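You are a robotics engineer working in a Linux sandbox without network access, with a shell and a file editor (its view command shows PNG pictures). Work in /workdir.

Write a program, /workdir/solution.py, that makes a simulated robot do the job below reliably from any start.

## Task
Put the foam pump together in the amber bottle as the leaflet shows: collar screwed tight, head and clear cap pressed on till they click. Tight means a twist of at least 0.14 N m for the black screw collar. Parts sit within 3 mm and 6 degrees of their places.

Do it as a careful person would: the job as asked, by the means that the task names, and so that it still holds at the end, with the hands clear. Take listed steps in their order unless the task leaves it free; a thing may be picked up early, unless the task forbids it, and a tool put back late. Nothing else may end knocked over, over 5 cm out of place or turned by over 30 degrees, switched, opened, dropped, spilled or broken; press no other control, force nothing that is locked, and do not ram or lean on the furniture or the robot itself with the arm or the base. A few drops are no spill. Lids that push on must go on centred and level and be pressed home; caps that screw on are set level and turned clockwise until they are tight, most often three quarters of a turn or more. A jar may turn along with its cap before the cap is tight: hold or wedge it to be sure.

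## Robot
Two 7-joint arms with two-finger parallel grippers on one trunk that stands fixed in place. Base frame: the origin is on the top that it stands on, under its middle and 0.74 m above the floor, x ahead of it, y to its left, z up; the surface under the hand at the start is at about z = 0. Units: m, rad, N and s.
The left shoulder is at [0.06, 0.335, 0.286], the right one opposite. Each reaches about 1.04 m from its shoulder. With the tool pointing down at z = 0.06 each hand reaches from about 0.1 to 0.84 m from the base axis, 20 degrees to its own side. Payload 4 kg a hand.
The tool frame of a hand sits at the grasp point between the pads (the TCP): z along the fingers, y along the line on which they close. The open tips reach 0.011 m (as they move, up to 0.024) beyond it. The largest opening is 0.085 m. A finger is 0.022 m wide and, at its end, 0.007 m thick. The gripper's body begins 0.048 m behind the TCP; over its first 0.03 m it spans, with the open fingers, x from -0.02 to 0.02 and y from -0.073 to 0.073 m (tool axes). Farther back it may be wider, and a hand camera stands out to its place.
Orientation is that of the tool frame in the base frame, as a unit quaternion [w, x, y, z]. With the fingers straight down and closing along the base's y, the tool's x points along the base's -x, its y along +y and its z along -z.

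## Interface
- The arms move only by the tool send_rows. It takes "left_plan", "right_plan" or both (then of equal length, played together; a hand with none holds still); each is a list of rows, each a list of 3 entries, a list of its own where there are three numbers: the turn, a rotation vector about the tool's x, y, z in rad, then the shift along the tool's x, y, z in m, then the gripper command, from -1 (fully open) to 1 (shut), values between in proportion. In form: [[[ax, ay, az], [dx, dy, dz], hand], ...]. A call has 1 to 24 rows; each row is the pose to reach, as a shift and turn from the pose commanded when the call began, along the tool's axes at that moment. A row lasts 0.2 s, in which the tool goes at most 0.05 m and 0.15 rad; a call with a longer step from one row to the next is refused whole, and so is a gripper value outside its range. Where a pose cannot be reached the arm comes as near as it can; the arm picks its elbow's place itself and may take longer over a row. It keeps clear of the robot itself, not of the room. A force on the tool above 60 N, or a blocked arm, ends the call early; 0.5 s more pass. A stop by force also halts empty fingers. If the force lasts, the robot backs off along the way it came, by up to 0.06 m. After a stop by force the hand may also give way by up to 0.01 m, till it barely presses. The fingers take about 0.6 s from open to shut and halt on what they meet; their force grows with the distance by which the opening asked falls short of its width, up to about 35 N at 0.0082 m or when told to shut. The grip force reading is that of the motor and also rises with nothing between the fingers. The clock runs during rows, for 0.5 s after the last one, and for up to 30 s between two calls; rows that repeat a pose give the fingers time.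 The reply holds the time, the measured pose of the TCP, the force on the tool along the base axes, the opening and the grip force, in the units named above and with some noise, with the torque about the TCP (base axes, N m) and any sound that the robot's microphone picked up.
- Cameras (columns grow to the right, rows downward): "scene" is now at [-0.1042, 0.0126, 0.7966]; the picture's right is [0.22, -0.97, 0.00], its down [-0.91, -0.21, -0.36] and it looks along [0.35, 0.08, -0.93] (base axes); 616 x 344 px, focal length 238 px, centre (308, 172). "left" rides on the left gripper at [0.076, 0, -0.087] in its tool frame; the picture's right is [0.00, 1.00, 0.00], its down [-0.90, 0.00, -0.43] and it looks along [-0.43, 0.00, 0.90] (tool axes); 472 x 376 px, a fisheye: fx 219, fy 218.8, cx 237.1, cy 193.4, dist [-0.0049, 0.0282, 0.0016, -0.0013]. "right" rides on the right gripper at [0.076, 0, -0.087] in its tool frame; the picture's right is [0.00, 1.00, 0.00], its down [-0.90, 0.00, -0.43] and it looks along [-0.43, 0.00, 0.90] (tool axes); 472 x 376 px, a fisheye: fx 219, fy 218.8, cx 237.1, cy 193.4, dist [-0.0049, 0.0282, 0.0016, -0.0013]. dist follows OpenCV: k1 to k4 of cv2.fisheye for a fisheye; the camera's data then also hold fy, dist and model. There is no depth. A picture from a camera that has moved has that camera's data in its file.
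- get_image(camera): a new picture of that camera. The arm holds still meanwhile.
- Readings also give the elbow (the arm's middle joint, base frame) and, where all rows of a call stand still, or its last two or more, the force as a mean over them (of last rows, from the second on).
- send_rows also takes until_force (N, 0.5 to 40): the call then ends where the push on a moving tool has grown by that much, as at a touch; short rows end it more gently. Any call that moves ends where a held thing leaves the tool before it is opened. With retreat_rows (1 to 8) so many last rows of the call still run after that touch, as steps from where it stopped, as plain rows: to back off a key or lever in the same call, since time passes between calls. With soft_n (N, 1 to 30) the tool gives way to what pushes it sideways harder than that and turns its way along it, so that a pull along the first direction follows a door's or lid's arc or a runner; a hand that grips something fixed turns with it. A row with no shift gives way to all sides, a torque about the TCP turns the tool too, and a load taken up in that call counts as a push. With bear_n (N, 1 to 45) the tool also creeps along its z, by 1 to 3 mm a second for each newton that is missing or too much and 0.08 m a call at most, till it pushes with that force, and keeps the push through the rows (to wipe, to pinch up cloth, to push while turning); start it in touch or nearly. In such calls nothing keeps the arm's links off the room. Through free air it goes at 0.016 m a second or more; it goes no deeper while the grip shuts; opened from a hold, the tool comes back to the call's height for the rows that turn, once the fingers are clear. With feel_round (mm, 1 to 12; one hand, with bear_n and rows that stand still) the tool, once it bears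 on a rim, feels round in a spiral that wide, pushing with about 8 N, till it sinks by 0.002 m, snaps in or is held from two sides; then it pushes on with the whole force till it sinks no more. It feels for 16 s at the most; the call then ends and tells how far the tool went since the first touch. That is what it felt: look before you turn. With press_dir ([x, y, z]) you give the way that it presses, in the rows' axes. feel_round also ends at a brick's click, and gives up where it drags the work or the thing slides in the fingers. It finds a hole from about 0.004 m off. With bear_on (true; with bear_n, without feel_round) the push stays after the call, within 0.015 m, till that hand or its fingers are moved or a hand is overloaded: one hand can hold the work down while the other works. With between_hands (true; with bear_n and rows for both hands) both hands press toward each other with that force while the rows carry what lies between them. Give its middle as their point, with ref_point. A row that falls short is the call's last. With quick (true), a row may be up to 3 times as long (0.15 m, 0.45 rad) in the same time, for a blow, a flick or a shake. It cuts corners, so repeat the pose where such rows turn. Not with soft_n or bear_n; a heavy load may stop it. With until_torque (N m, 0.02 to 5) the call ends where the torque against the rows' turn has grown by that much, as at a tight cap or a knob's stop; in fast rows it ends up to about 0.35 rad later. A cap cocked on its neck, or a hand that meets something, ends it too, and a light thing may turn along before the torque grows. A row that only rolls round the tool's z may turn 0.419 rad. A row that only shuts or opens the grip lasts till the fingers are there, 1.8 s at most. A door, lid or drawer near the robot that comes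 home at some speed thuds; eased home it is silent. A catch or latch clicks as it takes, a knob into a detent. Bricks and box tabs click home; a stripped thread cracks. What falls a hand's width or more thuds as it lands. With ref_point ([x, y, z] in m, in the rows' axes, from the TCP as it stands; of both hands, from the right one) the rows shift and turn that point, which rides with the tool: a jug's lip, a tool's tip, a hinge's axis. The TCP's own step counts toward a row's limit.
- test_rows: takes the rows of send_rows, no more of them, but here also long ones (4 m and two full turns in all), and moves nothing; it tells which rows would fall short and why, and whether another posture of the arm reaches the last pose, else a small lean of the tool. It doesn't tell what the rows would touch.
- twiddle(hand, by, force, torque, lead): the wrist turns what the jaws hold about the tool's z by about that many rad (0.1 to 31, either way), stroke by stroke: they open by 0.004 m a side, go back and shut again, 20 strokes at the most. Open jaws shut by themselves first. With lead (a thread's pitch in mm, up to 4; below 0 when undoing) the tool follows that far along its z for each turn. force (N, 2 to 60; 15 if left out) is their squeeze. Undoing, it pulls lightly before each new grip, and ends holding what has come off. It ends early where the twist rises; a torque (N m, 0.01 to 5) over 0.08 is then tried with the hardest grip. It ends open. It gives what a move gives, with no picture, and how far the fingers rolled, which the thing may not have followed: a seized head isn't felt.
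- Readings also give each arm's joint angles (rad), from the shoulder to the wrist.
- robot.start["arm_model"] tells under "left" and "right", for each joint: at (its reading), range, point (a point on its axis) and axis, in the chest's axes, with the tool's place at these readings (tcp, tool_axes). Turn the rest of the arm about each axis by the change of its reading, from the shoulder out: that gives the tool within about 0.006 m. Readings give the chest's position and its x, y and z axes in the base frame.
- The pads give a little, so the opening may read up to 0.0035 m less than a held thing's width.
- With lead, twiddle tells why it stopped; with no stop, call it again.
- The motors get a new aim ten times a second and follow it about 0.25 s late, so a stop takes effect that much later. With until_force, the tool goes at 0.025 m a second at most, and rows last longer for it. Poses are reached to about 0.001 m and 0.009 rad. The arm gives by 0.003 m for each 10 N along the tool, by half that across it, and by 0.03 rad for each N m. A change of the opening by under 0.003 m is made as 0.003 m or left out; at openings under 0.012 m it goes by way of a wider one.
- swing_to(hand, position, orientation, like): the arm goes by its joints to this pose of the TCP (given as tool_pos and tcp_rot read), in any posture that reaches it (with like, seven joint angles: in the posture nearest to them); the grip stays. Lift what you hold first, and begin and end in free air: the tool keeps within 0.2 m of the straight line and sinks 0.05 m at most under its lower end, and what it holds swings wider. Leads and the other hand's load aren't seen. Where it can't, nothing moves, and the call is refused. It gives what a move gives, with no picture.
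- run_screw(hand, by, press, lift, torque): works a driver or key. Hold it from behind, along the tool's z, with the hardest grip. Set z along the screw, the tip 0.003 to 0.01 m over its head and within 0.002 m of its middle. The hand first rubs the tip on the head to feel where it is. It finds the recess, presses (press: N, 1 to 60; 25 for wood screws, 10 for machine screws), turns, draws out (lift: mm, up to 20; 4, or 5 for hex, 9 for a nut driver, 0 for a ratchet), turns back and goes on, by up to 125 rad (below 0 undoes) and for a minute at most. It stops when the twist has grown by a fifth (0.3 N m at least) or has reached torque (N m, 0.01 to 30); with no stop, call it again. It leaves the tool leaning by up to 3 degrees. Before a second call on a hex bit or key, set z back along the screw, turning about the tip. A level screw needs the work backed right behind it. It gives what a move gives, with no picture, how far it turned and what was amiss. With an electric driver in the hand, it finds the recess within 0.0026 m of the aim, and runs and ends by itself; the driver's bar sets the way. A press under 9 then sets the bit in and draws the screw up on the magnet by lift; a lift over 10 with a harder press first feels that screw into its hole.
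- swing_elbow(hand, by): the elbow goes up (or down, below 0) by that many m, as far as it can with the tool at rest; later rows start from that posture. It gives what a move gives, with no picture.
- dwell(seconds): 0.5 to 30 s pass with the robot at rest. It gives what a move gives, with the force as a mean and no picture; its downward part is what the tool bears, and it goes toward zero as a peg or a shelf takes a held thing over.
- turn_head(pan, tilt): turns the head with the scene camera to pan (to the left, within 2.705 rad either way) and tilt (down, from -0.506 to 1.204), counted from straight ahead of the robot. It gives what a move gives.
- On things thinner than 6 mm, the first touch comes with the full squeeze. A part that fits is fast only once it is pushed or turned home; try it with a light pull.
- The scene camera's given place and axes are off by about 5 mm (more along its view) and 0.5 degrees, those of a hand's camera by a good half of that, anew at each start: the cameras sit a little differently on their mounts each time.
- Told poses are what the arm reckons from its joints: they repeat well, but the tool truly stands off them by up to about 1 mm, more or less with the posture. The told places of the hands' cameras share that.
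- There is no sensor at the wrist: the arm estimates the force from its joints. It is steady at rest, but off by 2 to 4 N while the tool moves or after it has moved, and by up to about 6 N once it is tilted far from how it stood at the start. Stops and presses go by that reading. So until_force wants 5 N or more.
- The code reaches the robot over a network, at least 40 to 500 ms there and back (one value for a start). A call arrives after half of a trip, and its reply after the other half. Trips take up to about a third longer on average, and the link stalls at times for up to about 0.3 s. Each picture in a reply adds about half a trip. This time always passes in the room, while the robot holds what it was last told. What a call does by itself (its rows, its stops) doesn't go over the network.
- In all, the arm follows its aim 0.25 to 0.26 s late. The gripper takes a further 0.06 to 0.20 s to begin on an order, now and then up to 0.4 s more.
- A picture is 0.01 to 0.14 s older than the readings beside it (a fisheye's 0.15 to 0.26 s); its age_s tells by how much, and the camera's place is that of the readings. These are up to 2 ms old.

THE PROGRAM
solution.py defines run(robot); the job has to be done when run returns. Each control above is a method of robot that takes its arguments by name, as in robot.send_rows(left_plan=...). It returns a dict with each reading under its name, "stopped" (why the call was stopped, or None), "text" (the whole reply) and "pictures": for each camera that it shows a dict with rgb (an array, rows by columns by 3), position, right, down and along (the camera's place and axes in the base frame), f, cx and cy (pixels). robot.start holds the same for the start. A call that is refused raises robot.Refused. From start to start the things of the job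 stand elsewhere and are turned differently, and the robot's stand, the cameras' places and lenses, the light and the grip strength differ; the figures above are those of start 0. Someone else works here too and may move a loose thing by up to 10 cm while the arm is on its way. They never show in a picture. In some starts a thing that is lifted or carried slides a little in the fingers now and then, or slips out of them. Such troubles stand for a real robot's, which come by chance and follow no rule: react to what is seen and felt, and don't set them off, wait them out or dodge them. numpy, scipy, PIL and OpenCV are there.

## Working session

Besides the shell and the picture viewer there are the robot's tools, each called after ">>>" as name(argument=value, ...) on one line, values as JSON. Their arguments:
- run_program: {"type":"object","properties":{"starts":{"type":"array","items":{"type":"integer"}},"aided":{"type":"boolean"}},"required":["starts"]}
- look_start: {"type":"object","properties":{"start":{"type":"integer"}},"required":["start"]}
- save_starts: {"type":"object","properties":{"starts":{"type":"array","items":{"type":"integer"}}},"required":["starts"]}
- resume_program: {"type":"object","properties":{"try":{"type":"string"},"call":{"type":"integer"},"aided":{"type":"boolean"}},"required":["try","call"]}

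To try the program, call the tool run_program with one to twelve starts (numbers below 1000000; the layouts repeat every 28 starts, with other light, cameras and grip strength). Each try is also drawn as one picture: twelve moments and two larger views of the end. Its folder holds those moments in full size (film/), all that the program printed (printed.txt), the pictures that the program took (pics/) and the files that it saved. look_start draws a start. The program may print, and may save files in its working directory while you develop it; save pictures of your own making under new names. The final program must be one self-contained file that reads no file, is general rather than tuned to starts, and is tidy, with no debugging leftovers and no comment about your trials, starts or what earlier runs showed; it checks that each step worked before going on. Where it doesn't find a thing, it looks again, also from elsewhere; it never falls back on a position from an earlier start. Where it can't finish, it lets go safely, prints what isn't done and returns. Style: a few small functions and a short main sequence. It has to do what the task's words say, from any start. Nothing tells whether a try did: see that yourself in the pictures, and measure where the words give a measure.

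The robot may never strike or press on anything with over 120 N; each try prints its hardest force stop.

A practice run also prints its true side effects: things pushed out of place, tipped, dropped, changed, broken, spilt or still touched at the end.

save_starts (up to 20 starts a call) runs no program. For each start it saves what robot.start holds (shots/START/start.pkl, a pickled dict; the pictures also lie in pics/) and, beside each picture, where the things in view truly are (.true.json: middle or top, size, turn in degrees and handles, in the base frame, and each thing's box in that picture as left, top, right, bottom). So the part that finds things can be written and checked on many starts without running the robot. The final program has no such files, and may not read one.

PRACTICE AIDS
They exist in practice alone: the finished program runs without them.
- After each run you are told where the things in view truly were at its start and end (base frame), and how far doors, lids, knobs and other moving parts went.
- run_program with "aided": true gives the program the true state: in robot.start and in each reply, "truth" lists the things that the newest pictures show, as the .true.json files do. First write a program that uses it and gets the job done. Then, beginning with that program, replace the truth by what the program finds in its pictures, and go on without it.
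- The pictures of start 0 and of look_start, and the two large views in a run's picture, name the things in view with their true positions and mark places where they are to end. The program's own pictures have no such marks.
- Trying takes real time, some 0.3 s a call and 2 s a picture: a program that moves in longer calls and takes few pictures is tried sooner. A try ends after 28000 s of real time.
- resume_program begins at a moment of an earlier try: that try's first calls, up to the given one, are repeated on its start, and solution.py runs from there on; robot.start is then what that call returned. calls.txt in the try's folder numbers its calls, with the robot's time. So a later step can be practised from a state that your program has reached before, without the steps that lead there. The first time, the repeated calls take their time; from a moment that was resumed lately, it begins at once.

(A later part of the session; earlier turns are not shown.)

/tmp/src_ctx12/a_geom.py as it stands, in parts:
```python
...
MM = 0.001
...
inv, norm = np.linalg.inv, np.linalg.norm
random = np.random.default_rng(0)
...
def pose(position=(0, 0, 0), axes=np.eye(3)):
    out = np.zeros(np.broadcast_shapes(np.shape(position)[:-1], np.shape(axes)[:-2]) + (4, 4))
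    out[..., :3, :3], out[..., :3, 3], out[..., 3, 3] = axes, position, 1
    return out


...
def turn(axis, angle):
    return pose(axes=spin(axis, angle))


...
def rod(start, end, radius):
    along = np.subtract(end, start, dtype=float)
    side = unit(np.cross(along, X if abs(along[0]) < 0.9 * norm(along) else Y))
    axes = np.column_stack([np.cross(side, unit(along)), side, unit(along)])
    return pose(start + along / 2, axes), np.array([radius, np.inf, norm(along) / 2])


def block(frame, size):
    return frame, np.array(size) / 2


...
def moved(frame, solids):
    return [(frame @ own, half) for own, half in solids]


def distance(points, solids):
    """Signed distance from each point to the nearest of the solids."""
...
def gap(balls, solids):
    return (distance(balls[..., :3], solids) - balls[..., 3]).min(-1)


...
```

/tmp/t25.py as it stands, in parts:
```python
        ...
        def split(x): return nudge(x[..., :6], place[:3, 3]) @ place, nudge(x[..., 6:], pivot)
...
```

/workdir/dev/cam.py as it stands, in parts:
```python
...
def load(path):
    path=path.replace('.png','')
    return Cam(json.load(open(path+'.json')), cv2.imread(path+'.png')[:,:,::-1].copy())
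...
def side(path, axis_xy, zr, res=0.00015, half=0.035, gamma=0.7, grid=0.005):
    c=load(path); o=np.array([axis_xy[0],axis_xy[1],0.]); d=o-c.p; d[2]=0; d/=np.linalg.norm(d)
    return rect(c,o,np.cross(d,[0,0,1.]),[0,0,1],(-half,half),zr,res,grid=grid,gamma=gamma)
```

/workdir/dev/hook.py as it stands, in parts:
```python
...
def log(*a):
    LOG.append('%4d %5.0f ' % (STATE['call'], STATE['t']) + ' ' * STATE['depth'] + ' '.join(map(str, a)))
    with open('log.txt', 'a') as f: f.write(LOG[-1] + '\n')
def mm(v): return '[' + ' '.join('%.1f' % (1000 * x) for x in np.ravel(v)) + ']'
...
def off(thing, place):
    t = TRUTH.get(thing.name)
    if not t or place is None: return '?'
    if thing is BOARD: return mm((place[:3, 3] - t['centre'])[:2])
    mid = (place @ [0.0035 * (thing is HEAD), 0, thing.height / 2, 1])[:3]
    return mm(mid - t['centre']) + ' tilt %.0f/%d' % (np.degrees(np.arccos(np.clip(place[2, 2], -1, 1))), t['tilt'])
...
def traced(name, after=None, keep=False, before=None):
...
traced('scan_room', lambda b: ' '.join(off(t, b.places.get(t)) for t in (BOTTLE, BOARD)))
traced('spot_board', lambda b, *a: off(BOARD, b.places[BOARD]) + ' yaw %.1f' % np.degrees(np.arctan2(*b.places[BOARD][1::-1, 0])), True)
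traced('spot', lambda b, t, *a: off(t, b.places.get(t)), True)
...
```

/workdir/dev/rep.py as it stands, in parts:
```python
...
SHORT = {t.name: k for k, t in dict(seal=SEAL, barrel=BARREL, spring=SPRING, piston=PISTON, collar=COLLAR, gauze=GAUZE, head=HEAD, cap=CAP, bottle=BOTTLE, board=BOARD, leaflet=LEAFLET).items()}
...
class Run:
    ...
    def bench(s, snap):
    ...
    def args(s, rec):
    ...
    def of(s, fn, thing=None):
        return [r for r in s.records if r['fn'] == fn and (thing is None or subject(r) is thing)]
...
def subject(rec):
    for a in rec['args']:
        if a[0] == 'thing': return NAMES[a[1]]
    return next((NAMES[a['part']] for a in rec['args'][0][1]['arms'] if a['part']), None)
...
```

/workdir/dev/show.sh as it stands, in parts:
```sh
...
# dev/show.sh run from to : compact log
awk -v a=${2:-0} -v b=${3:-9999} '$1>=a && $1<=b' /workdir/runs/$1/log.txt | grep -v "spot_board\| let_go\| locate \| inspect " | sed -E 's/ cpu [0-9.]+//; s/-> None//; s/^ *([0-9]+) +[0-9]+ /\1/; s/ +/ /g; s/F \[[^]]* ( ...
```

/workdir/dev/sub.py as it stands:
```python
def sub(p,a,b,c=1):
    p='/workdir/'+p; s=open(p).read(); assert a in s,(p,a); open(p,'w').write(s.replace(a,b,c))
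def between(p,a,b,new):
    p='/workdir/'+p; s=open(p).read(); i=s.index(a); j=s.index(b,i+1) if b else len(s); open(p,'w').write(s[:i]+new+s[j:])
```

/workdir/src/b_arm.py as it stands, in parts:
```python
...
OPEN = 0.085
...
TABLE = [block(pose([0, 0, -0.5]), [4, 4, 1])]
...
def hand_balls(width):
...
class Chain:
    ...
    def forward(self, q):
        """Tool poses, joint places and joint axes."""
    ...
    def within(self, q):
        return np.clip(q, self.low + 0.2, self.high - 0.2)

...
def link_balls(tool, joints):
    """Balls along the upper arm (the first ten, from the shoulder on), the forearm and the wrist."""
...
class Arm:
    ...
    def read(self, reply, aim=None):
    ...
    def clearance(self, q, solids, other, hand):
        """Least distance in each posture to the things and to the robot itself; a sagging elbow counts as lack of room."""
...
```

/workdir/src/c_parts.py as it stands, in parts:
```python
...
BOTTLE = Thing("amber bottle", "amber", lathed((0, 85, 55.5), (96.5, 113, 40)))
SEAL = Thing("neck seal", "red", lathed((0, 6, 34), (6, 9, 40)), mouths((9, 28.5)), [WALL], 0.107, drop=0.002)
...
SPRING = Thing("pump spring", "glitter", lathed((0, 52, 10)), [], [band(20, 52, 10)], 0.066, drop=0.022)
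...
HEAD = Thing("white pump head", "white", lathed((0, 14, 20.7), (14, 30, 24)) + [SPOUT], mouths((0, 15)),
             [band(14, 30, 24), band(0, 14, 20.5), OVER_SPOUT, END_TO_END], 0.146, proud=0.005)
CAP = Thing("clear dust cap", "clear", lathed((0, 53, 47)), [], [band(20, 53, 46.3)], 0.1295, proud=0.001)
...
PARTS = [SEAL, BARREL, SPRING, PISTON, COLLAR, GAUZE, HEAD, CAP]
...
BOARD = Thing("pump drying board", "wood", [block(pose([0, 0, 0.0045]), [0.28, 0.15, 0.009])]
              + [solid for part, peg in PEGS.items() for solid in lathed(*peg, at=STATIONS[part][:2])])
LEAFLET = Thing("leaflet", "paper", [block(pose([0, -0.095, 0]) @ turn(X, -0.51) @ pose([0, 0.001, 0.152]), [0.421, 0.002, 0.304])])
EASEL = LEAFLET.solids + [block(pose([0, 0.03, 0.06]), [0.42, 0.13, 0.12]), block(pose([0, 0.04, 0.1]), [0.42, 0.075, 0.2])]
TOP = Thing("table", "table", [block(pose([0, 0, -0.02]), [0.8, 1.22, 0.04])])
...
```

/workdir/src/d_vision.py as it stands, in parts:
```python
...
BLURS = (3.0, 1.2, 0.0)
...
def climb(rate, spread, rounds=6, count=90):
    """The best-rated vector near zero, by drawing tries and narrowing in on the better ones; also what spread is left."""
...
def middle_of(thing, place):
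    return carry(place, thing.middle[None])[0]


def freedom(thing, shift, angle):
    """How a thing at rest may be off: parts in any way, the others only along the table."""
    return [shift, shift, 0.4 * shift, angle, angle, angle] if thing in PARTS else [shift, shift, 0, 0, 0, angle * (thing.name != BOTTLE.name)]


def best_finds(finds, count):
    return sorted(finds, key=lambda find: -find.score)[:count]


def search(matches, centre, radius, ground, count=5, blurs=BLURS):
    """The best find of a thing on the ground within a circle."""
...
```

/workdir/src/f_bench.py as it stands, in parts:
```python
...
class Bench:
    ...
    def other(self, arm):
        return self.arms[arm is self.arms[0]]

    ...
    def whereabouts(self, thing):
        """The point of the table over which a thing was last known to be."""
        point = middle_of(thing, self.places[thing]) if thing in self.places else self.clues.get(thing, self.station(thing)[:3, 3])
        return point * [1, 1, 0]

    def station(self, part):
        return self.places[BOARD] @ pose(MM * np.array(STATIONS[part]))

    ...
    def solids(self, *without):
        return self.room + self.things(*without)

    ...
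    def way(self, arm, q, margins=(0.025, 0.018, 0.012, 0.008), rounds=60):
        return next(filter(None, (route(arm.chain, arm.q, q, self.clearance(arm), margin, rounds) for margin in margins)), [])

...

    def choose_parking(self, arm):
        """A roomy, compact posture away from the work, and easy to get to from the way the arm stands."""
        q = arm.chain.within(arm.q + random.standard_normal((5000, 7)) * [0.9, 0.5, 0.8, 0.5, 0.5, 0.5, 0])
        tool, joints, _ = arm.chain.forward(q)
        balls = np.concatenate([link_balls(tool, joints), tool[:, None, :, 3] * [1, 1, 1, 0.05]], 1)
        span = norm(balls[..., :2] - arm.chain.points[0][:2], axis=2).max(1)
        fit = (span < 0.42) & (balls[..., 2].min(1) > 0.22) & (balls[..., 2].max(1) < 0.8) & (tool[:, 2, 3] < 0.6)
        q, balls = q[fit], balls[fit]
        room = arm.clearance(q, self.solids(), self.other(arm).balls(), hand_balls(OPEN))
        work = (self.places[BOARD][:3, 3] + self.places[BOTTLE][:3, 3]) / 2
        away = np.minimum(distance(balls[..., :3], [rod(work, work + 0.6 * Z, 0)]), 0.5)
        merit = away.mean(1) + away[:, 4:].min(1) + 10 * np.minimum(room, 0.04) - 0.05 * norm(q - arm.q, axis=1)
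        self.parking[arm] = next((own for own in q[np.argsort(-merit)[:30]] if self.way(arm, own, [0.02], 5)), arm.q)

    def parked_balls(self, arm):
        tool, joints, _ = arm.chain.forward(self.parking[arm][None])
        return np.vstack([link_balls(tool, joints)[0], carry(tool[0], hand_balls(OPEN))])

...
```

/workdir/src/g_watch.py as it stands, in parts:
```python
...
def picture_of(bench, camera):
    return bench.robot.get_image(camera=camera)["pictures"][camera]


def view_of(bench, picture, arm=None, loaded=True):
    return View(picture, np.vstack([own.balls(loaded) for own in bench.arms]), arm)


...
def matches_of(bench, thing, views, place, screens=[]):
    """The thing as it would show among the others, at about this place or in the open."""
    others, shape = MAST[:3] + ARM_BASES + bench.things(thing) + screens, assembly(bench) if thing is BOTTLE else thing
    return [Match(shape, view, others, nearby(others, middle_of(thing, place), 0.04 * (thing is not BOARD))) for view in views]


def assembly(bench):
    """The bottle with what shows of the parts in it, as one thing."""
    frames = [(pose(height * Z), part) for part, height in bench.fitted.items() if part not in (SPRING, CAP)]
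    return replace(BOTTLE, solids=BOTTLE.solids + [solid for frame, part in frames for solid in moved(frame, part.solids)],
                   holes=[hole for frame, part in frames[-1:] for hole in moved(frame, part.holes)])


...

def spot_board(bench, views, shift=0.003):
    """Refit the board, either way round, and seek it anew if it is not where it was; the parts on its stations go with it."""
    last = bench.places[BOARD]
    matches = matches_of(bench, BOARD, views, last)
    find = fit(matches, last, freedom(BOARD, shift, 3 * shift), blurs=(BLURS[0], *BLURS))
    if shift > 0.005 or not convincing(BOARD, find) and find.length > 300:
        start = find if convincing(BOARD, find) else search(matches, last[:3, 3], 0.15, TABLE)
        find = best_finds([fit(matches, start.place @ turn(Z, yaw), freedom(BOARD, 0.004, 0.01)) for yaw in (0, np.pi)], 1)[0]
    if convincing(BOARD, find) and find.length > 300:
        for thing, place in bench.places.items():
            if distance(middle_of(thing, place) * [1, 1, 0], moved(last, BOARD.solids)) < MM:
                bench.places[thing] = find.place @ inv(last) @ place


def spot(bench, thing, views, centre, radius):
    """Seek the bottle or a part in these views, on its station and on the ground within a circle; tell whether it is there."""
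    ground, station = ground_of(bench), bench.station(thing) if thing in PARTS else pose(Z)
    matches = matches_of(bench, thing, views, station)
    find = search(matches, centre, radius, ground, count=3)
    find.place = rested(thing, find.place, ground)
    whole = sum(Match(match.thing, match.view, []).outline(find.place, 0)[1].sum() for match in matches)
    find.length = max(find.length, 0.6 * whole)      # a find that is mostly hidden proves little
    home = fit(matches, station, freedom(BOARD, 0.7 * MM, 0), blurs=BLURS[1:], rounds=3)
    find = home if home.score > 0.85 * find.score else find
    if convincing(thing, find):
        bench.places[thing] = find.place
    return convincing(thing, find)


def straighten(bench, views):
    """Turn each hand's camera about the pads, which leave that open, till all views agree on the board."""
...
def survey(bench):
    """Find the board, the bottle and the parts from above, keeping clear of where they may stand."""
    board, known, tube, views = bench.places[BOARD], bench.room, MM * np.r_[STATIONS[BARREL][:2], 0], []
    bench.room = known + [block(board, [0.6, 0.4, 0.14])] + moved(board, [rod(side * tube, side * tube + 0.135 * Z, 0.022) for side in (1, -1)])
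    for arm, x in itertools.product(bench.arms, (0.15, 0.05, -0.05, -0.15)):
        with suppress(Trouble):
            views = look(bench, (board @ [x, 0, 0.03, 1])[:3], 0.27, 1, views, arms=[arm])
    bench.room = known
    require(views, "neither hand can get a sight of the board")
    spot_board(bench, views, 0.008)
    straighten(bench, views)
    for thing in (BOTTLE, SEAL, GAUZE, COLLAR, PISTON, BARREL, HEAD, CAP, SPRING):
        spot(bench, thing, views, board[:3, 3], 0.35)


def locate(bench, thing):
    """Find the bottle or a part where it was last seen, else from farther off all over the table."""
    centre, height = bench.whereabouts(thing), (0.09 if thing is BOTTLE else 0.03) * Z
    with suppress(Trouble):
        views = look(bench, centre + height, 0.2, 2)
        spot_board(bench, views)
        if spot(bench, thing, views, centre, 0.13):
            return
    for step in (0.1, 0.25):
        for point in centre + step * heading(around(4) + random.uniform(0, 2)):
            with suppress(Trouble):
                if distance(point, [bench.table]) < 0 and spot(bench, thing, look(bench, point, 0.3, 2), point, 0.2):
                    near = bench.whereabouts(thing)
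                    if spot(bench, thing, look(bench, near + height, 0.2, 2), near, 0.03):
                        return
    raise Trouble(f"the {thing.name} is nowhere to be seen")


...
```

```bash
cd /workdir && cat > /tmp/t53.py <<'E'
exec(open('/workdir/dev/rep.py').read())
def choose(self, arm, zmin, spanmax):
        q = arm.chain.within(arm.q + random.standard_normal((5000, 7)) * [0.9, 0.5, 0.8, 0.5, 0.5, 0.5, 0])
        tool, joints, _ = arm.chain.forward(q)
        balls = np.concatenate([link_balls(tool, joints), tool[:, None, :, 3] * [1, 1, 1, 0.05]], 1)
        span = norm(balls[..., :2] - arm.chain.points[0][:2], axis=2).max(1)
        fit = (span < spanmax) & (balls[:, 10:, 2].min(1) > zmin) & (balls[..., 2].max(1) < 0.8) & (tool[:, 2, 3] < 0.6)
        q, balls = q[fit], balls[fit]
        room = arm.clearance(q, self.solids(), self.other(arm).balls(), hand_balls(OPEN))
        work = (self.places[BOARD][:3, 3] + self.places[BOTTLE][:3, 3]) / 2
        away = np.minimum(distance(balls[..., :3], [rod(work, work + 0.6 * Z, 0)]), 0.5)
        merit = away.mean(1) + away[:, 4:].min(1) + 10 * np.minimum(room, 0.04) - 0.05 * norm(q - arm.q, axis=1)
        self.parking[arm] = next((own for own in q[np.argsort(-merit)[:30]] if self.way(arm, own, [0.02], 5)), arm.q)
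        return (room>.03).sum()
for d in ['062_start32','062_start33','062_start37','062_start31']:
    r=Run(d); rec=r.of('add',SEAL)[0]; b=r.bench(rec['args'][0][1])
    for a in b.arms: a.read(r.start)
    L=b.places[LEAFLET]; easel=moved(L,EASEL); a=b.arms[0]
    print(d,a.q,a.tool[:3,3])
    for zmin,sp in((.22,.42),(.35,.42),(.35,.5),(.4,.5)):
        n=choose(b,a,zmin,sp)
        tool=a.chain.forward(b.parking[a][None])[0][0]; bl=b.parked_balls(a)
        print('    ',zmin,sp,n,b.parking[a].round(2),tool[:3,3],tool[:3,2].round(1),'gap easel %.3f room %.3f minz %.2f'%(gap(bl,easel),gap(bl[2:],b.room),(bl[10:,2]-bl[10:,3]).min()), 'to bottle %.2f'%gap(bl,[rod(b.places[BOTTLE][:3,3],b.places[BOTTLE][:3,3]+.5*Z,0)]))
E
python3 /tmp/t53.py
```

```text
062_start32 [-1.869 -0.785 -1.134  1.833 -0.702  1.677 -2.349] [0.364 0.258 0.299]
     0.22 0.42 10 [-1.8  -0.51 -1.23  2.33 -1.11  1.32 -2.35] [0.363 0.192 0.235] [ 0.3 -0.5 -0.8] gap easel 0.034 room 0.038 minz 0.20 to bottle 0.33
     0.35 0.42 5 [-1.93 -0.57 -1.15  2.26 -1.47  1.84 -2.35] [0.416 0.124 0.38 ] [ 0.4 -0.8 -0.4] gap easel 0.034 room 0.023 minz 0.33 to bottle 0.31
     0.35 0.5 4 [-1.76 -0.2  -2.39  1.81  0.27  1.84 -2.35] [0.216 0.273 0.356] [-0.3  0.6 -0.7] gap easel 0.035 room 0.028 minz 0.33 to bottle 0.29
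     0.4 0.5 1 [-2.13 -0.27 -2.7   2.27 -1.58  1.84 -2.35] [ 0.066 -0.087  0.473] [-0.7 -0.7  0.1] gap easel 0.033 room 0.034 minz 0.39 to bottle 0.17
062_start33 [-1.878 -0.805 -1.243  1.96  -0.752  1.522 -2.334] [0.364 0.258 0.244]
     0.22 0.42 14 [-1.94 -0.68 -1.28  2.26 -1.45  1.84 -2.33] [0.396 0.084 0.319] [ 0.3 -0.8 -0.6] gap easel 0.045 room 0.042 minz 0.27 to bottle 0.25
     0.35 0.42 4 [-1.74 -0.71 -0.98  2.33 -1.55  1.84 -2.33] [0.402 0.09  0.372] [ 0.5 -0.7 -0.5] gap easel 0.084 room 0.062 minz 0.32 to bottle 0.24
     0.35 0.5 10 [-1.85 -0.52 -1.1   2.33 -1.28  1.84 -2.33] [0.351 0.115 0.351] [ 0.3 -0.8 -0.5] gap easel 0.048 room 0.035 minz 0.30 to bottle 0.31
     0.4 0.5 4 [-1.53 -0.35 -1.22  2.33 -1.66  1.5  -2.33] [0.392 0.045 0.41 ] [ 0.4 -0.9 -0.3] gap easel 0.090 room 0.033 minz 0.35 to bottle 0.32
062_start37 [-1.808 -0.574 -1.435  1.96  -0.59   1.318 -2.576] [0.364 0.258 0.244]
     0.22 0.42 14 [-1.63 -0.38 -1.53  2.33 -1.14  1.84 -2.58] [0.161 0.012 0.342] [-0.4 -0.8 -0.4] gap easel 0.059 room 0.048 minz 0.29 to bottle 0.21
     0.35 0.42 0 [-1.46 -0.28 -1.99  1.47 -0.31  1.77 -2.58] [0.232 0.064 0.38 ] [-0.2  0.1 -1. ] gap easel 0.096 room 0.028 minz 0.36 to bottle 0.24
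     0.35 0.5 5 [-1.89 -0.2  -2.5   1.81 -0.58  1.84 -2.58] [0.088 0.066 0.361] [-0.7 -0.  -0.7] gap easel 0.098 room 0.032 minz 0.32 to bottle 0.24
     0.4 0.5 0 [-1.15 -0.32 -0.45  2.33 -1.44  1.3  -2.58] [0.429 0.227 0.431] [ 0.7 -0.6 -0.4] gap easel 0.164 room 0.005 minz 0.37 to bottle 0.44
062_start31 [ 0.133  0.342 -0.522  1.393  0.169  1.45   2.494] [0.443 0.124 0.337]
     0.22 0.42 587 [ 0.99 -0.45 -1.71  1.77  0.21  1.28  2.49] [-0.226  0.168  0.338] [ 0.2 -0.6 -0.8] gap easel 0.247 room 0.066 minz 0.30 to bottle 0.17
     0.35 0.42 383 [ 0.81 -0.58  0.59  1.89  0.78  1.65  2.49] [0.262 0.547 0.421] [ 0.2  0.4 -0.9] gap easel 0.189 room 0.062 minz 0.39 to bottle 0.17
     0.35 0.5 536 [-1.17  0.49 -1.45  1.27  0.15  1.81  2.49] [0.398 0.359 0.436] [-0.1 -0.3 -0.9] gap easel 0.148 room 0.046 minz 0.41 to bottle 0.17
     0.4 0.5 397 [ 0.65 -0.48 -1.7   1.56  0.28  1.06  2.49] [-0.283  0.01   0.435] [ 0.1 -0.7 -0.7] gap easel 0.248 room 0.100 minz 0.40 to bottle 0.17
```

```bash
cd /workdir && cp -r src /tmp/src_ctx13 && python3 - <<'E'
exec(open('dev/sub.py').read())
sub('src/c_parts.py','''EASEL = LEAFLET.solids + [block(pose([0, 0.03, 0.06]), [0.42, 0.13, 0.12]), block(pose([0, 0.04, 0.1]), [0.42, 0.075, 0.2])]''',
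'''EASEL = [(frame, half + 0.015) for frame, half in      # the leaflet on its prop, with room to spare
         LEAFLET.solids + [block(pose([0, 0.03, 0.06]), [0.42, 0.13, 0.12]), block(pose([0, 0.04, 0.1]), [0.42, 0.075, 0.2])]]''')
sub('src/g_watch.py','if part not in (SPRING, CAP)]','if part is not SPRING]')
between('src/f_bench.py','    def choose_parking','    def parked_balls','''    def choose_parking(self, arm):
        """A roomy, compact posture above the things and away from the work, and easy to get to from the way the arm stands."""
        work, clearance = (self.places[BOARD][:3, 3] + self.places[BOTTLE][:3, 3]) / 2, self.clearance(arm)

        def merit(changes):
            q = arm.chain.within(arm.q + changes)
            tool, joints, _ = arm.chain.forward(q)
            points = np.concatenate([link_balls(tool, joints)[:, 4:, :3], tool[:, None, :3, 3]], 1)
            span, heights = norm(points[..., :2] - arm.chain.points[0][:2], axis=2).max(1), points[..., 2]
            excess = np.maximum(0, [span - 0.42, 0.38 - heights.min(1), heights.max(1) - 0.8, heights[:, -1] - 0.6]).sum(0)
            away = np.minimum(distance(points, [rod(work, work + 0.6 * Z, 0)]), 0.5)
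            return away.mean(1) + away.min(1) + 10 * np.minimum(clearance(q), 0.05) - 5 * excess - 0.1 * norm(changes, axis=1)
        options = (arm.chain.within(arm.q + climb(merit, np.array([0.9, 0.5, 0.8, 0.5, 0.5, 0.5, 0.5]), 10, 450)) for _ in range(10))
        self.parking[arm] = next((q for q in options if self.way(arm, q, [0.02], 10)), arm.q)

''')
E
cat > /tmp/t53.py <<'E'
exec(open('/workdir/dev/rep.py').read())
for d in ['062_start32','062_start33','062_start37','062_start31','062_start28','062_start36']:
    r=Run(d); rec=r.of('add',SEAL)[0]; b=r.bench(rec['args'][0][1])
    for a in b.arms: a.read(r.start)
    L=b.places[LEAFLET]; easel=moved(L,EASEL)
    for a in (b.arms[0],b.arms[0],b.arms[1]):
        t0=time.time(); b.choose_parking(a)
        tool=a.chain.forward(b.parking[a][None])[0][0]; bl=b.parked_balls(a)
        print(d[-2:],a.side[0],b.parking[a].round(2),tool[:3,3],tool[:3,2].round(1),'easel %.3f room %.3f all %.3f minz %.2f'%(gap(bl,easel),gap(bl[2:],b.room),b.clearance(a)(b.parking[a][None])[0],(bl[10:,2]-bl[10:,3]).min()), 'bottle %.2f'%gap(bl[4:],[rod(b.places[BOTTLE][:3,3],b.places[BOTTLE][:3,3]+.5*Z,0)]),'%.1fs'%(time.time()-t0))
E
python3 /tmp/t53.py
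```

```text
32 l [-1.79 -0.28 -2.18  2.33 -1.18  1.84 -2.3 ] [ 0.031 -0.011  0.378] [-0.8 -0.6 -0.2] easel 0.010 room 0.053 all 0.053 minz 0.31 bottle 0.24 1.0s
32 l [-1.83 -0.27 -2.24  2.31 -1.15  1.84 -2.46] [ 0.024 -0.005  0.378] [-0.8 -0.6 -0.2] easel 0.010 room 0.050 all 0.050 minz 0.31 bottle 0.23 0.5s
32 r [-0.11 -0.9   1.37  1.67 -0.28  1.26 -2.41] [ 0.045 -0.696  0.477] [ 0.9 -0.3 -0.3] easel 0.317 room 0.079 all 0.055 minz 0.43 bottle 0.23 0.4s
33 l [-1.81 -0.29 -2.22  2.33 -1.25  1.84 -2.22] [ 0.035 -0.027  0.386] [-0.7 -0.6 -0.2] easel 0.099 room 0.055 all 0.055 minz 0.32 bottle 0.21 0.9s
33 l [-1.82 -0.58 -1.1   2.33 -1.57  1.84 -2.28] [0.407 0.096 0.394] [ 0.5 -0.8 -0.4] easel 0.086 room 0.045 all 0.045 minz 0.34 bottle 0.29 0.5s
33 r [ 0.11 -0.95  1.42  1.72 -0.26  1.21 -2.5 ] [ 0.118 -0.7    0.449] [ 0.9 -0.1 -0.3] easel 0.347 room 0.063 all 0.053 minz 0.40 bottle 0.24 0.4s
37 l [-1.82 -0.27 -2.22  2.3  -1.19  1.84 -2.61] [ 0.035 -0.016  0.385] [-0.8 -0.6 -0.2] easel 0.105 room 0.053 all 0.053 minz 0.32 bottle 0.20 0.9s
37 l [-1.79 -0.42 -1.73  2.33 -1.42  1.84 -2.48] [ 0.22  -0.034  0.364] [-0.2 -0.9 -0.3] easel 0.045 room 0.052 all 0.045 minz 0.30 bottle 0.18 0.7s
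37 r [-0.02 -0.92  1.38  1.67  0.    1.31 -2.59] [ 0.035 -0.694  0.399] [ 0.8 -0.2 -0.6] easel 0.325 room 0.068 all 0.052 minz 0.36 bottle 0.22 0.5s
31 l [ 0.66 -0.66  0.68  1.7   0.38  1.47  2.41] [0.299 0.503 0.467] [ 0.5 -0.  -0.9] easel 0.195 room 0.064 all 0.058 minz 0.44 bottle 0.29 0.5s
31 l [ 0.67 -0.65  0.67  1.69  0.37  1.44  2.49] [0.312 0.494 0.476] [ 0.5 -0.  -0.9] easel 0.200 room 0.068 all 0.057 minz 0.45 bottle 0.29 0.5s
31 r [-1.27  0.76 -1.83  1.43  0.57  1.6   2.3 ] [ 0.454 -0.402  0.392] [ 0.1  0.3 -1. ] easel 0.391 room 0.067 all 0.061 minz 0.37 bottle 0.54 0.5s
28 l [ 0.63 -0.68  0.67  1.76  0.34  1.25  2.66] [0.339 0.492 0.48 ] [ 0.6 -0.  -0.8] easel 0.245 room 0.059 all 0.055 minz 0.45 bottle 0.25 0.4s
28 l [ 0.61 -0.68  0.66  1.79  0.39  1.31  2.52] [0.317 0.503 0.459] [ 0.6  0.  -0.8] easel 0.241 room 0.063 all 0.058 minz 0.43 bottle 0.25 0.5s
28 r [-1.27  0.63 -1.53  1.32  0.22  1.63  2.57] [ 0.446 -0.394  0.409] [ 0.1  0.4 -0.9] easel 0.318 room 0.058 all 0.058 minz 0.38 bottle 0.58 0.5s
36 l [-1.11  0.41 -0.83  1.65  1.01  1.84  2.38] [0.227 0.688 0.383] [-0.6  0.5 -0.6] easel 0.222 room 0.062 all 0.062 minz 0.34 bottle 0.18 0.5s
36 l [-1.24  0.44 -1.27  1.3   0.39  1.76  2.52] [0.399 0.495 0.403] [-0.1 -0.  -1. ] easel 0.117 room 0.061 all 0.061 minz 0.39 bottle 0.19 0.5s
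36 r [-1.22  0.76 -1.76  1.39  0.49  1.63  2.54] [ 0.45  -0.39   0.388] [ 0.1  0.3 -0.9] easel 0.439 room 0.052 all 0.052 minz 0.36 bottle 0.59 0.4s
```

```bash
cd /workdir && python3 - <<'E'
exec(open('dev/sub.py').read())
sub('src/f_bench.py','0.6 * Z, 0)]), 0.5)\n            return away.mean(1) + away.min(1) + 10 * np.minimum(clearance(q), 0.05) - 5 * excess - 0.1 * norm','0.6 * Z, 0)]), 0.6)\n            return away.mean(1) + away.min(1) + 10 * np.minimum(clearance(q), 0.05) - 5 * excess - 0.05 * norm')
between('src/g_watch.py','def spot_board','def spot(','''def refit(bench, thing, views, shift=0.003):
    """Refit the board or the leaflet, either way round, and seek it anew if it is not where it was; what stands on it goes with it."""
    last = bench.places[thing]
    matches = matches_of(bench, thing, views, last)
    find = fit(matches, last, freedom(thing, shift, 3 * shift), blurs=(BLURS[0], *BLURS))
    if shift > 0.005 or not convincing(thing, find) and find.length > 300:
        start = find if convincing(thing, find) else search(matches, last[:3, 3], 0.15, TABLE)
        find = best_finds([fit(matches, start.place @ turn(Z, yaw), freedom(thing, 0.004, 0.01)) for yaw in (0, np.pi)], 1)[0]
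    if convincing(thing, find) and find.length > 300:
        for other, place in bench.places.items():
            if other is thing or distance(bench.whereabouts(other), moved(last, thing.solids)) < MM:
                bench.places[other] = find.place @ inv(last) @ place


''')
sub('src/g_watch.py','    spot_board(bench, views, 0.008)\n    straighten(bench, views)\n','    refit(bench, BOARD, views, 0.008)\n    straighten(bench, views)\n    refit(bench, LEAFLET, views, 0.008)\n')
sub('src/g_watch.py','        spot_board(bench, views)\n','        refit(bench, BOARD, views)\n        refit(bench, LEAFLET, views)\n')
sub('dev/hook.py',"traced('spot_board', lambda b, *a: off(BOARD, b.places[BOARD]) + ' yaw %.1f' % np.degrees(np.arctan2(*b.places[BOARD][1::-1, 0])), True)","traced('refit', lambda b, t, *a: off(t, b.places[t]) + ' yaw %.1f' % np.degrees(np.arctan2(*b.places[t][1::-1, 0])), True)")
sub('dev/hook.py',"if thing is BOARD: return","if thing in (BOARD, LEAFLET): return")
E
sed -i 's/grep -v "spot_board/grep -v "refit/' dev/show.sh
cat > /tmp/t54.py <<'E'
exec(open('/workdir/dev/rep.py').read())
FINDS=[]
_c=convincing
def convincing(t,f):
    if not FINDS or FINDS[-1] is not f: FINDS.append(f)
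    return _c(t,f)
for n in sys.argv[1:]:
    r=Run('062_start'+n); L=None; out=[]
    for rec in r.of('spot_board')[:14]:
        a=r.args(rec); b,views=a[:2]
        if L is not None: b.places[LEAFLET]=L
        FINDS.clear(); t0=time.time()
        refit(b,LEAFLET,views,*a[2:]); L=b.places[LEAFLET]; t=rec['truth'][LEAFLET.name]
        out.append('%d:%s%s%.0fs'%(rec['call'],'/'.join('%.2f'%f.quality for f in FINDS)+'/%d'%FINDS[-1].length,mm(L[:2,3]-t['centre'][:2]),time.time()-t0))
    print(n,' '.join(out))
E
dev/par.sh /tmp/t54.py 28 30 31 32 33 35 36 37
```

```text
28 29:0.47/0.47/1889[1.5 -1.0]1s 33:0.56/459[1.5 -0.8]0s 68:0.38/26[1.5 -0.8]0s 111:0.55/143[1.5 -0.8]0s 145:0.52/626[-2.1 0.6]0s 171:0.62/233[-2.1 0.6]0s 245:0.28/111[-2.1 0.6]0s 278:0.00/0[-2.1 0.6]0s 292:0.66/438[0.9 1.7]0s 297:0.11/22[0.9 1.7]0s 311:0.76/513[0.1 -2.0]0s 316:0.38/428[-0.0 1.1]0s 329:0.68/600[0.6 -0.1]0s 333:0.71/815[-1.4 0.4]0s
30 26:0.43/0.43/1067[0.8 0.5]0s 30:0.68/178[0.8 0.5]0s 58:0.62/132[0.8 0.5]0s 98:0.61/94[0.8 0.5]0s 127:0.00/0[0.8 0.5]0s 152:0.72/591[1.7 1.4]0s 221:0.00/0[1.7 1.4]0s 254:0.00/0[1.7 1.4]0s 270:0.63/385[-2.6 1.9]0s 338:0.05/8[-2.6 1.9]0s 372:0.68/551[1.8 0.1]0s 437:0.49/424[2.9 1.4]0s
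31 26:0.46/0.46/1176[1.3 0.4]0s 31:0.60/205[1.3 0.4]0s 69:0.69/167[1.3 0.4]0s 99:-0.06/88[1.3 0.4]0s 131:0.62/287[1.3 0.4]0s 161:0.64/393[2.5 1.2]0s 233:0.40/89[2.5 1.2]0s 261:0.00/0[2.5 1.2]0s 279:0.57/450[1.1 2.7]0s 341:0.71/162[1.1 2.7]0s
32 35:0.49/0.49/1023[1.6 2.4]0s 40:0.50/69[1.6 2.4]0s 83:0.65/226[1.6 2.4]0s 109:0.53/95[1.6 2.4]0s 141:0.11/26[1.6 2.4]0s 168:0.53/490[-1.2 3.0]0s 265:0.79/571[-1.3 0.3]0s 277:0.74/371[-0.8 0.3]0s 298:0.54/406[-0.1 0.3]0s 335:0.73/211[-0.1 0.3]0s 387:0.62/199[-0.1 0.3]0s 417:0.58/145[-0.1 0.3]0s 433:0.35/799[-1.0 -0.6]0s 500:0.03/87[-1.0 -0.6]0s
33 30:0.46/0.46/1364[1.1 1.6]0s 34:0.17/206[1.1 1.6]0s 70:0.55/35[1.1 1.6]0s 99:0.47/170[1.1 1.6]0s 125:0.68/331[-0.3 0.7]0s 129:0.75/395[0.5 -0.8]0s 133:0.63/328[0.9 0.2]0s 137:0.75/383[1.6 -1.7]0s 141:0.47/494[2.7 -1.3]0s 145:0.68/418[1.0 -1.0]0s 149:0.46/166[1.0 -1.0]0s 153:0.66/440[-0.5 -0.5]0s 157:0.59/448[1.1 -0.6]0s 161:0.66/401[0.4 -1.7]0s
35 30:0.46/0.46/1161[1.2 0.7]0s 34:0.57/255[1.2 0.7]0s 65:0.00/0[1.2 0.7]0s 97:0.00/0[1.2 0.7]0s 141:0.51/365[0.9 2.3]0s 170:0.40/182[0.9 2.3]0s 236:0.51/234[0.9 2.3]0s 264:0.22/33[0.9 2.3]0s 318:0.60/321[-2.8 5.3]0s
36 27:0.35/0.35/1039[2.3 0.8]0s 31:0.53/210[2.3 0.8]0s 63:-0.04/10[2.3 0.8]0s 93:0.48/174[2.3 0.8]0s 146:0.46/1132[-0.9 2.1]0s 181:0.00/0[-0.9 2.1]0s 257:0.00/0[-0.9 2.1]0s 284:0.48/308[6.1 11.0]0s 298:0.37/847[2.2 8.8]0s 302:0.47/190[2.2 8.8]0s 354:-0.12/29[2.2 8.8]0s
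37 31:0.51/0.51/1520[0.7 2.1]0s 36:0.74/236[0.7 2.1]0s 150:0.48/294[0.7 2.1]0s 181:0.37/222[0.7 2.1]0s 212:0.76/434[-7.8 10.1]0s 241:0.44/360[-0.5 1.7]0s 297:0.22/0.65/372[-2.4 4.5]1s 326:0.78/328[-1.2 0.9]0s 339:0.79/380[2.8 0.0]0s 376:0.53/521[4.4 8.6]0s 407:0.37/246[59.4 -117.4]0s 465:0.36/109[62.4 -63.4]0s
```

```bash
cd /workdir && python3 - <<'E'
exec(open('dev/sub.py').read())
sub('src/g_watch.py','        refit(bench, LEAFLET, views)\n','        refit(bench, LEAFLET, views + [view_of(bench, picture_of(bench, "scene"))])\n')
E
cat > /tmp/t55.py <<'E'
exec(open('/workdir/dev/rep.py').read())
FINDS=[]
_c=convincing
def convincing(t,f):
    if not FINDS or FINDS[-1] is not f: FINDS.append(f)
    return _c(t,f)
k=int(sys.argv[1]); out=[]
jobs=[('062_start28',lambda rec:rec['call']>290 and subject(rec) is HEAD)]+[('062_start%d'%n,lambda rec:rec['call']>100 and subject(rec) is not BOTTLE and rec['call']%2) for n in (30,32,36,37)]
i=0
for name,want in jobs:
    r=Run(name)
    for rec in filter(want,r.of('spot')):
        i+=1
        if i%2!=k: continue
        a=r.args(rec); b,_,views,centre,radius=a; T=rec['truth']
        for part in [HEAD]+list(random.choice([p for p in PARTS if p is not HEAD],3,replace=False)):
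            t=T.get(part.name)
            if part not in b.fitted and t and norm(np.subtract(t['centre'],centre)[:2])<radius+.05 and part is not subject(rec): continue
            keep=dict(b.places); b.places.pop(part,None)
            if part is not subject(rec) and part not in b.fitted and t and part in keep: b.places[replace(part)]=keep[part]
            FINDS.clear(); spot(b,part,views,centre,radius); f=FINDS[-1]; b.places=keep
            m=middle_of(part,f.place); true=bool(t) and norm(m-t['centre'])<.02
            out.append((name,rec['call'],SHORT[part.name],true,f.quality,f.score,m,f.place))
pickle.dump(out,open(f'/tmp/r55_{k}.pkl','wb'))
E
export OMP_NUM_THREADS=1; time (python3 /tmp/t55.py 0 & python3 /tmp/t55.py 1; wait); cat > /tmp/t56.py <<'E'
import pickle,numpy as np
o=sum((pickle.load(open(f'/tmp/r55_{k}.pkl','rb')) for k in (0,1)),[])
for p in 'seal barrel spring piston collar gauze head cap'.split():
    f=sorted([x for x in o if x[2]==p and not x[3]],key=lambda x:-x[4]); t=[round(x[4],2) for x in o if x[2]==p and x[3]]
    print(p,len(f),'true',t,'false',[(x[0][-2:],x[1],round(x[4],2),int(x[5]),x[6].round(2).tolist()) for x in f[:5] if x[4]>.04])
E
python3 /tmp/t56.py
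```

```text
seal 13 true [] false [('28', 320, np.float64(0.1), 17, [0.11, 0.01, 0.03]), ('36', 257, np.float64(0.09), 43, [0.1, 0.01, 0.03]), ('30', 221, np.float64(0.08), 50, [0.11, 0.02, 0.03]), ('32', 387, np.float64(0.07), 41, [0.25, -0.39, 0.01]), ('28', 413, np.float64(0.05), 6, [0.11, 0.02, 0.03])]
barrel 13 true [] false [('37', 181, np.float64(0.29), 16, [0.42, -0.43, 0.11]), ('28', 402, np.float64(0.18), 6, [0.19, -0.2, 0.11]), ('28', 406, np.float64(0.05), 20, [0.31, 0.02, 0.02])]
spring 15 true [] false [('32', 141, np.float64(0.2), 27, [0.34, -0.47, 0.04]), ('28', 341, np.float64(0.19), 29, [0.12, -0.11, 0.02]), ('28', 337, np.float64(0.18), 30, [0.12, -0.05, 0.04]), ('28', 394, np.float64(0.15), 21, [0.11, -0.06, 0.04]), ('28', 413, np.float64(0.14), 3, [0.29, 0.02, 0.01])]
piston 10 true [np.float64(0.39)] false [('28', 297, np.float64(0.1), 28, [0.22, -0.12, 0.02]), ('28', 402, np.float64(0.08), 7, [0.19, 0.02, 0.03]), ('30', 221, np.float64(0.06), 13, [0.06, 0.01, 0.02]), ('32', 387, np.float64(0.04), 8, [0.39, -0.38, 0.02])]
collar 12 true [np.float64(0.28), np.float64(0.18)] false [('28', 341, np.float64(0.27), 34, [0.04, 0.01, 0.03]), ('28', 439, np.float64(0.15), 29, [0.33, 0.25, 0.02]), ('37', 465, np.float64(0.14), 66, [0.36, -0.35, 0.03]), ('28', 297, np.float64(0.13), 75, [0.25, -0.15, 0.02]), ('28', 377, np.float64(0.11), 79, [0.19, 0.04, 0.03])]
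gauze 10 true [np.float64(0.32), np.float64(0.25)] false []
head 22 true [np.float64(0.32), np.float64(0.28), np.float64(0.29)] false [('28', 297, np.float64(0.15), 37, [0.21, -0.14, 0.02]), ('28', 413, np.float64(0.14), 26, [0.19, 0.19, 0.01]), ('28', 362, np.float64(0.14), 39, [0.21, -0.12, 0.02]), ('28', 398, np.float64(0.13), 12, [0.03, -0.03, 0.02]), ('28', 388, np.float64(0.07), 16, [0.06, -0.09, 0.02])]
cap 1 true [np.float64(0.17), np.float64(0.32), np.float64(0.3), np.float64(-0.02), np.float64(0.15)] false [('28', 463, np.float64(0.04), 11, [0.36, 0.35, 0.02])]
real	2m43.738s
user	4m39.024s
sys	0m0.326s
```

```bash
cd /workdir && python3 - <<'E'
import re,glob,collections,numpy as np
R=collections.defaultdict(list); S=collections.defaultdict(list)
for f in glob.glob('runs/0[56][29]_*/log.txt')+glob.glob('runs/06[01]_*/log.txt'):
    survey=True
    for l in open(f):
        if ' add ' in l: survey=False
        m=re.search(r'^ *(\d+).* spot (\w+) -> (\w+) q([-\d.]+)/(\d+) \[(.*?)\] tilt (\d+)/(\d+)',l)
        if m and m[3]=='True' and np.linalg.norm(list(map(float,m[6].split())))<15:
            (S if survey else R)[m[2]].append((float(m[4]),int(float(m[4])*(int(m[5])+20)),int(m[8])))
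for D in (R,S):
  for k,v in D.items(): print(k,len(v),'low q',sorted(v)[:3],'low score',sorted(v,key=lambda x:x[1])[:4],'median',np.median(v,0)[:2])
  print()
E
```

```text
seal 21 low q [(0.45, 254, 0), (0.46, 269, 0), (0.47, 256, 0)] low score [(0.5, 231, 0), (0.45, 254, 0), (0.47, 256, 0), (0.47, 260, 0)] median [  0.52 294.  ]
bottle 67 low q [(0.1, 101, 0), (0.1, 180, 0), (0.1, 192, 0)] low score [(0.1, 101, 0), (0.27, 108, 0), (0.11, 150, 0), (0.11, 166, 0)] median [2.30e-01 2.85e+02]
barrel 13 low q [(0.28, 217, 87), (0.28, 235, 81), (0.29, 236, 78)] low score [(0.28, 217, 87), (0.28, 235, 81), (0.29, 236, 78), (0.38, 262, 76)] median [  0.37 312.  ]
spring 15 low q [(0.15, 23, 0), (0.16, 24, 0), (0.22, 40, 0)] low score [(0.15, 23, 0), (0.16, 24, 0), (0.27, 39, 0), (0.22, 40, 0)] median [ 0.33 51.  ]
piston 19 low q [(0.31, 129, 96), (0.34, 172, 0), (0.34, 173, 0)] low score [(0.31, 129, 96), (0.35, 132, 96), (0.35, 136, 96), (0.38, 139, 96)] median [  0.37 170.  ]
collar 11 low q [(0.18, 206, 16), (0.18, 210, 0), (0.27, 325, 0)] low score [(0.18, 206, 16), (0.18, 210, 0), (0.3, 316, 0), (0.28, 325, 16)] median [3.00e-01 3.73e+02]
gauze 11 low q [(0.17, 25, 0), (0.17, 26, 0), (0.2, 29, 0)] low score [(0.17, 25, 0), (0.17, 26, 0), (0.2, 29, 0), (0.24, 34, 0)] median [ 0.25 38.  ]
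head 20 low q [(0.14, 52, 90), (0.18, 107, 180), (0.23, 92, 90)] low score [(0.14, 52, 90), (0.23, 92, 90), (0.32, 104, 90), (0.24, 106, 90)] median [  0.295 146.   ]
cap 8 low q [(0.18, 105, 0), (0.33, 183, 17), (0.35, 181, 16)] low score [(0.18, 105, 0), (0.35, 181, 16), (0.33, 183, 17), (0.43, 196, 0)] median [  0.385 198.   ]

bottle 14 low q [(0.14, 199, 0), (0.23, 357, 0), (0.25, 315, 0)] low score [(0.14, 199, 0), (0.25, 315, 0), (0.36, 318, 0), (0.33, 328, 0)] median [2.800e-01 3.835e+02]
seal 14 low q [(0.23, 257, 0), (0.37, 581, 0), (0.39, 384, 0)] low score [(0.23, 257, 0), (0.41, 359, 0), (0.39, 384, 0), (0.4, 392, 0)] median [4.20e-01 5.66e+02]
gauze 14 low q [(0.12, 28, 0), (0.21, 50, 0), (0.24, 87, 0)] low score [(0.12, 28, 0), (0.21, 50, 0), (0.26, 62, 0), (0.26, 65, 0)] median [ 0.27 91.5 ]
collar 14 low q [(0.13, 273, 16), (0.23, 716, 20), (0.24, 490, 20)] low score [(0.13, 273, 16), (0.24, 490, 20), (0.24, 583, 0), (0.25, 599, 16)] median [2.65e-01 6.94e+02]
piston 14 low q [(0.17, 160, 0), (0.26, 220, 96), (0.28, 140, 96)] low score [(0.28, 140, 96), (0.17, 160, 0), (0.26, 220, 96), (0.35, 275, 0)] median [  0.36 329.5 ]
barrel 14 low q [(0.14, 177, 87), (0.18, 217, 81), (0.23, 383, 76)] low score [(0.14, 177, 87), (0.18, 217, 81), (0.28, 346, 76), (0.23, 383, 76)] median [2.550e-01 4.365e+02]
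cap 13 low q [(0.13, 198, 16), (0.17, 244, 17), (0.21, 324, 0)] low score [(0.13, 198, 16), (0.17, 244, 17), (0.22, 246, 0), (0.23, 273, 0)] median [2.40e-01 3.53e+02]
spring 14 low q [(0.22, 59, 0), (0.25, 59, 0), (0.25, 105, 0)] low score [(0.22, 59, 0), (0.25, 59, 0), (0.27, 86, 0), (0.25, 105, 0)] median [  0.335 113.5  ]
head 12 low q [(0.11, 87, 90), (0.11, 129, 180), (0.13, 94, 90)] low score [(0.11, 87, 90), (0.14, 88, 90), (0.13, 94, 90), (0.17, 126, 180)] median [  0.15 138.5 ]
```

```bash
cd /workdir && cat > /tmp/t57.py <<'E'
exec(open('/workdir/dev/rep.py').read())
out=[]
for n in sys.argv[1:]:
    r=Run('062_start'+n)
    for rec in r.of('spot'):
        if rec['call']<40 and subject(rec) is not SPRING: continue
        a=r.args(rec); b,_,views=a[:3]; st=b.station(SPRING); t=rec['truth'].get(SPRING.name)
        there=SPRING not in b.fitted
        for v in views:
            d=v.eye-st[:3,3]-.035*Z
            if norm(d)>.3: continue
            f=fit(matches_of(b,SPRING,[v],st),st,freedom(BOARD,.7*MM,0),blurs=BLURS[1:],rounds=3)
            if f.length>25: out.append((there,np.arccos(d[2]/norm(d)),norm(d),f.score,f.length))
pickle.dump(out,open(f'/tmp/r57_{sys.argv[1]}.pkl','wb'))
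E
export OMP_NUM_THREADS=1; (python3 /tmp/t57.py 28 30 31 & python3 /tmp/t57.py 32 33 35 36 37; wait); python3 - <<'E'
import pickle,numpy as np
o=np.array(sum((pickle.load(open(f'/tmp/r57_{k}.pkl','rb')) for k in (28,32)),[]))
for lo,hi in((0,.2),(.2,.35),(.35,.5),(.5,.7),(.7,1.5)):
    for th in(1,0):
        s=o[(o[:,0]==th)&(o[:,1]>=lo)&(o[:,1]<hi)]
        if len(s): print(lo,hi,th,len(s),'q',np.percentile(s[:,3]/(s[:,4]+10),[0,10,50,90,100]).round(2),'score',np.percentile(s[:,3],[0,50,100]).round(0))
E
```

```text
0 0.2 1 8 q [0.25 0.31 0.35 0.41 0.5 ] score [16. 20. 25.]
0 0.2 0 3 q [0.43 0.43 0.43 0.44 0.44] score [26. 29. 29.]
0.2 0.35 1 11 q [0.29 0.33 0.37 0.38 0.43] score [12. 21. 29.]
0.2 0.35 0 10 q [0.23 0.25 0.33 0.38 0.43] score [13. 21. 29.]
0.35 0.5 1 24 q [0.2  0.26 0.37 0.41 0.44] score [12. 23. 35.]
0.35 0.5 0 17 q [0.04 0.04 0.08 0.14 0.19] score [ 2.  5. 16.]
0.5 0.7 1 18 q [0.04 0.2  0.37 0.42 0.45] score [ 2. 26. 35.]
0.5 0.7 0 36 q [-0.03 -0.01  0.02  0.08  0.21] score [-3.  1. 16.]
0.7 1.5 1 7 q [0.22 0.27 0.43 0.44 0.44] score [15. 24. 32.]
0.7 1.5 0 38 q [-0.05 -0.05 -0.02  0.02  0.08] score [-5. -2.  7.]
```

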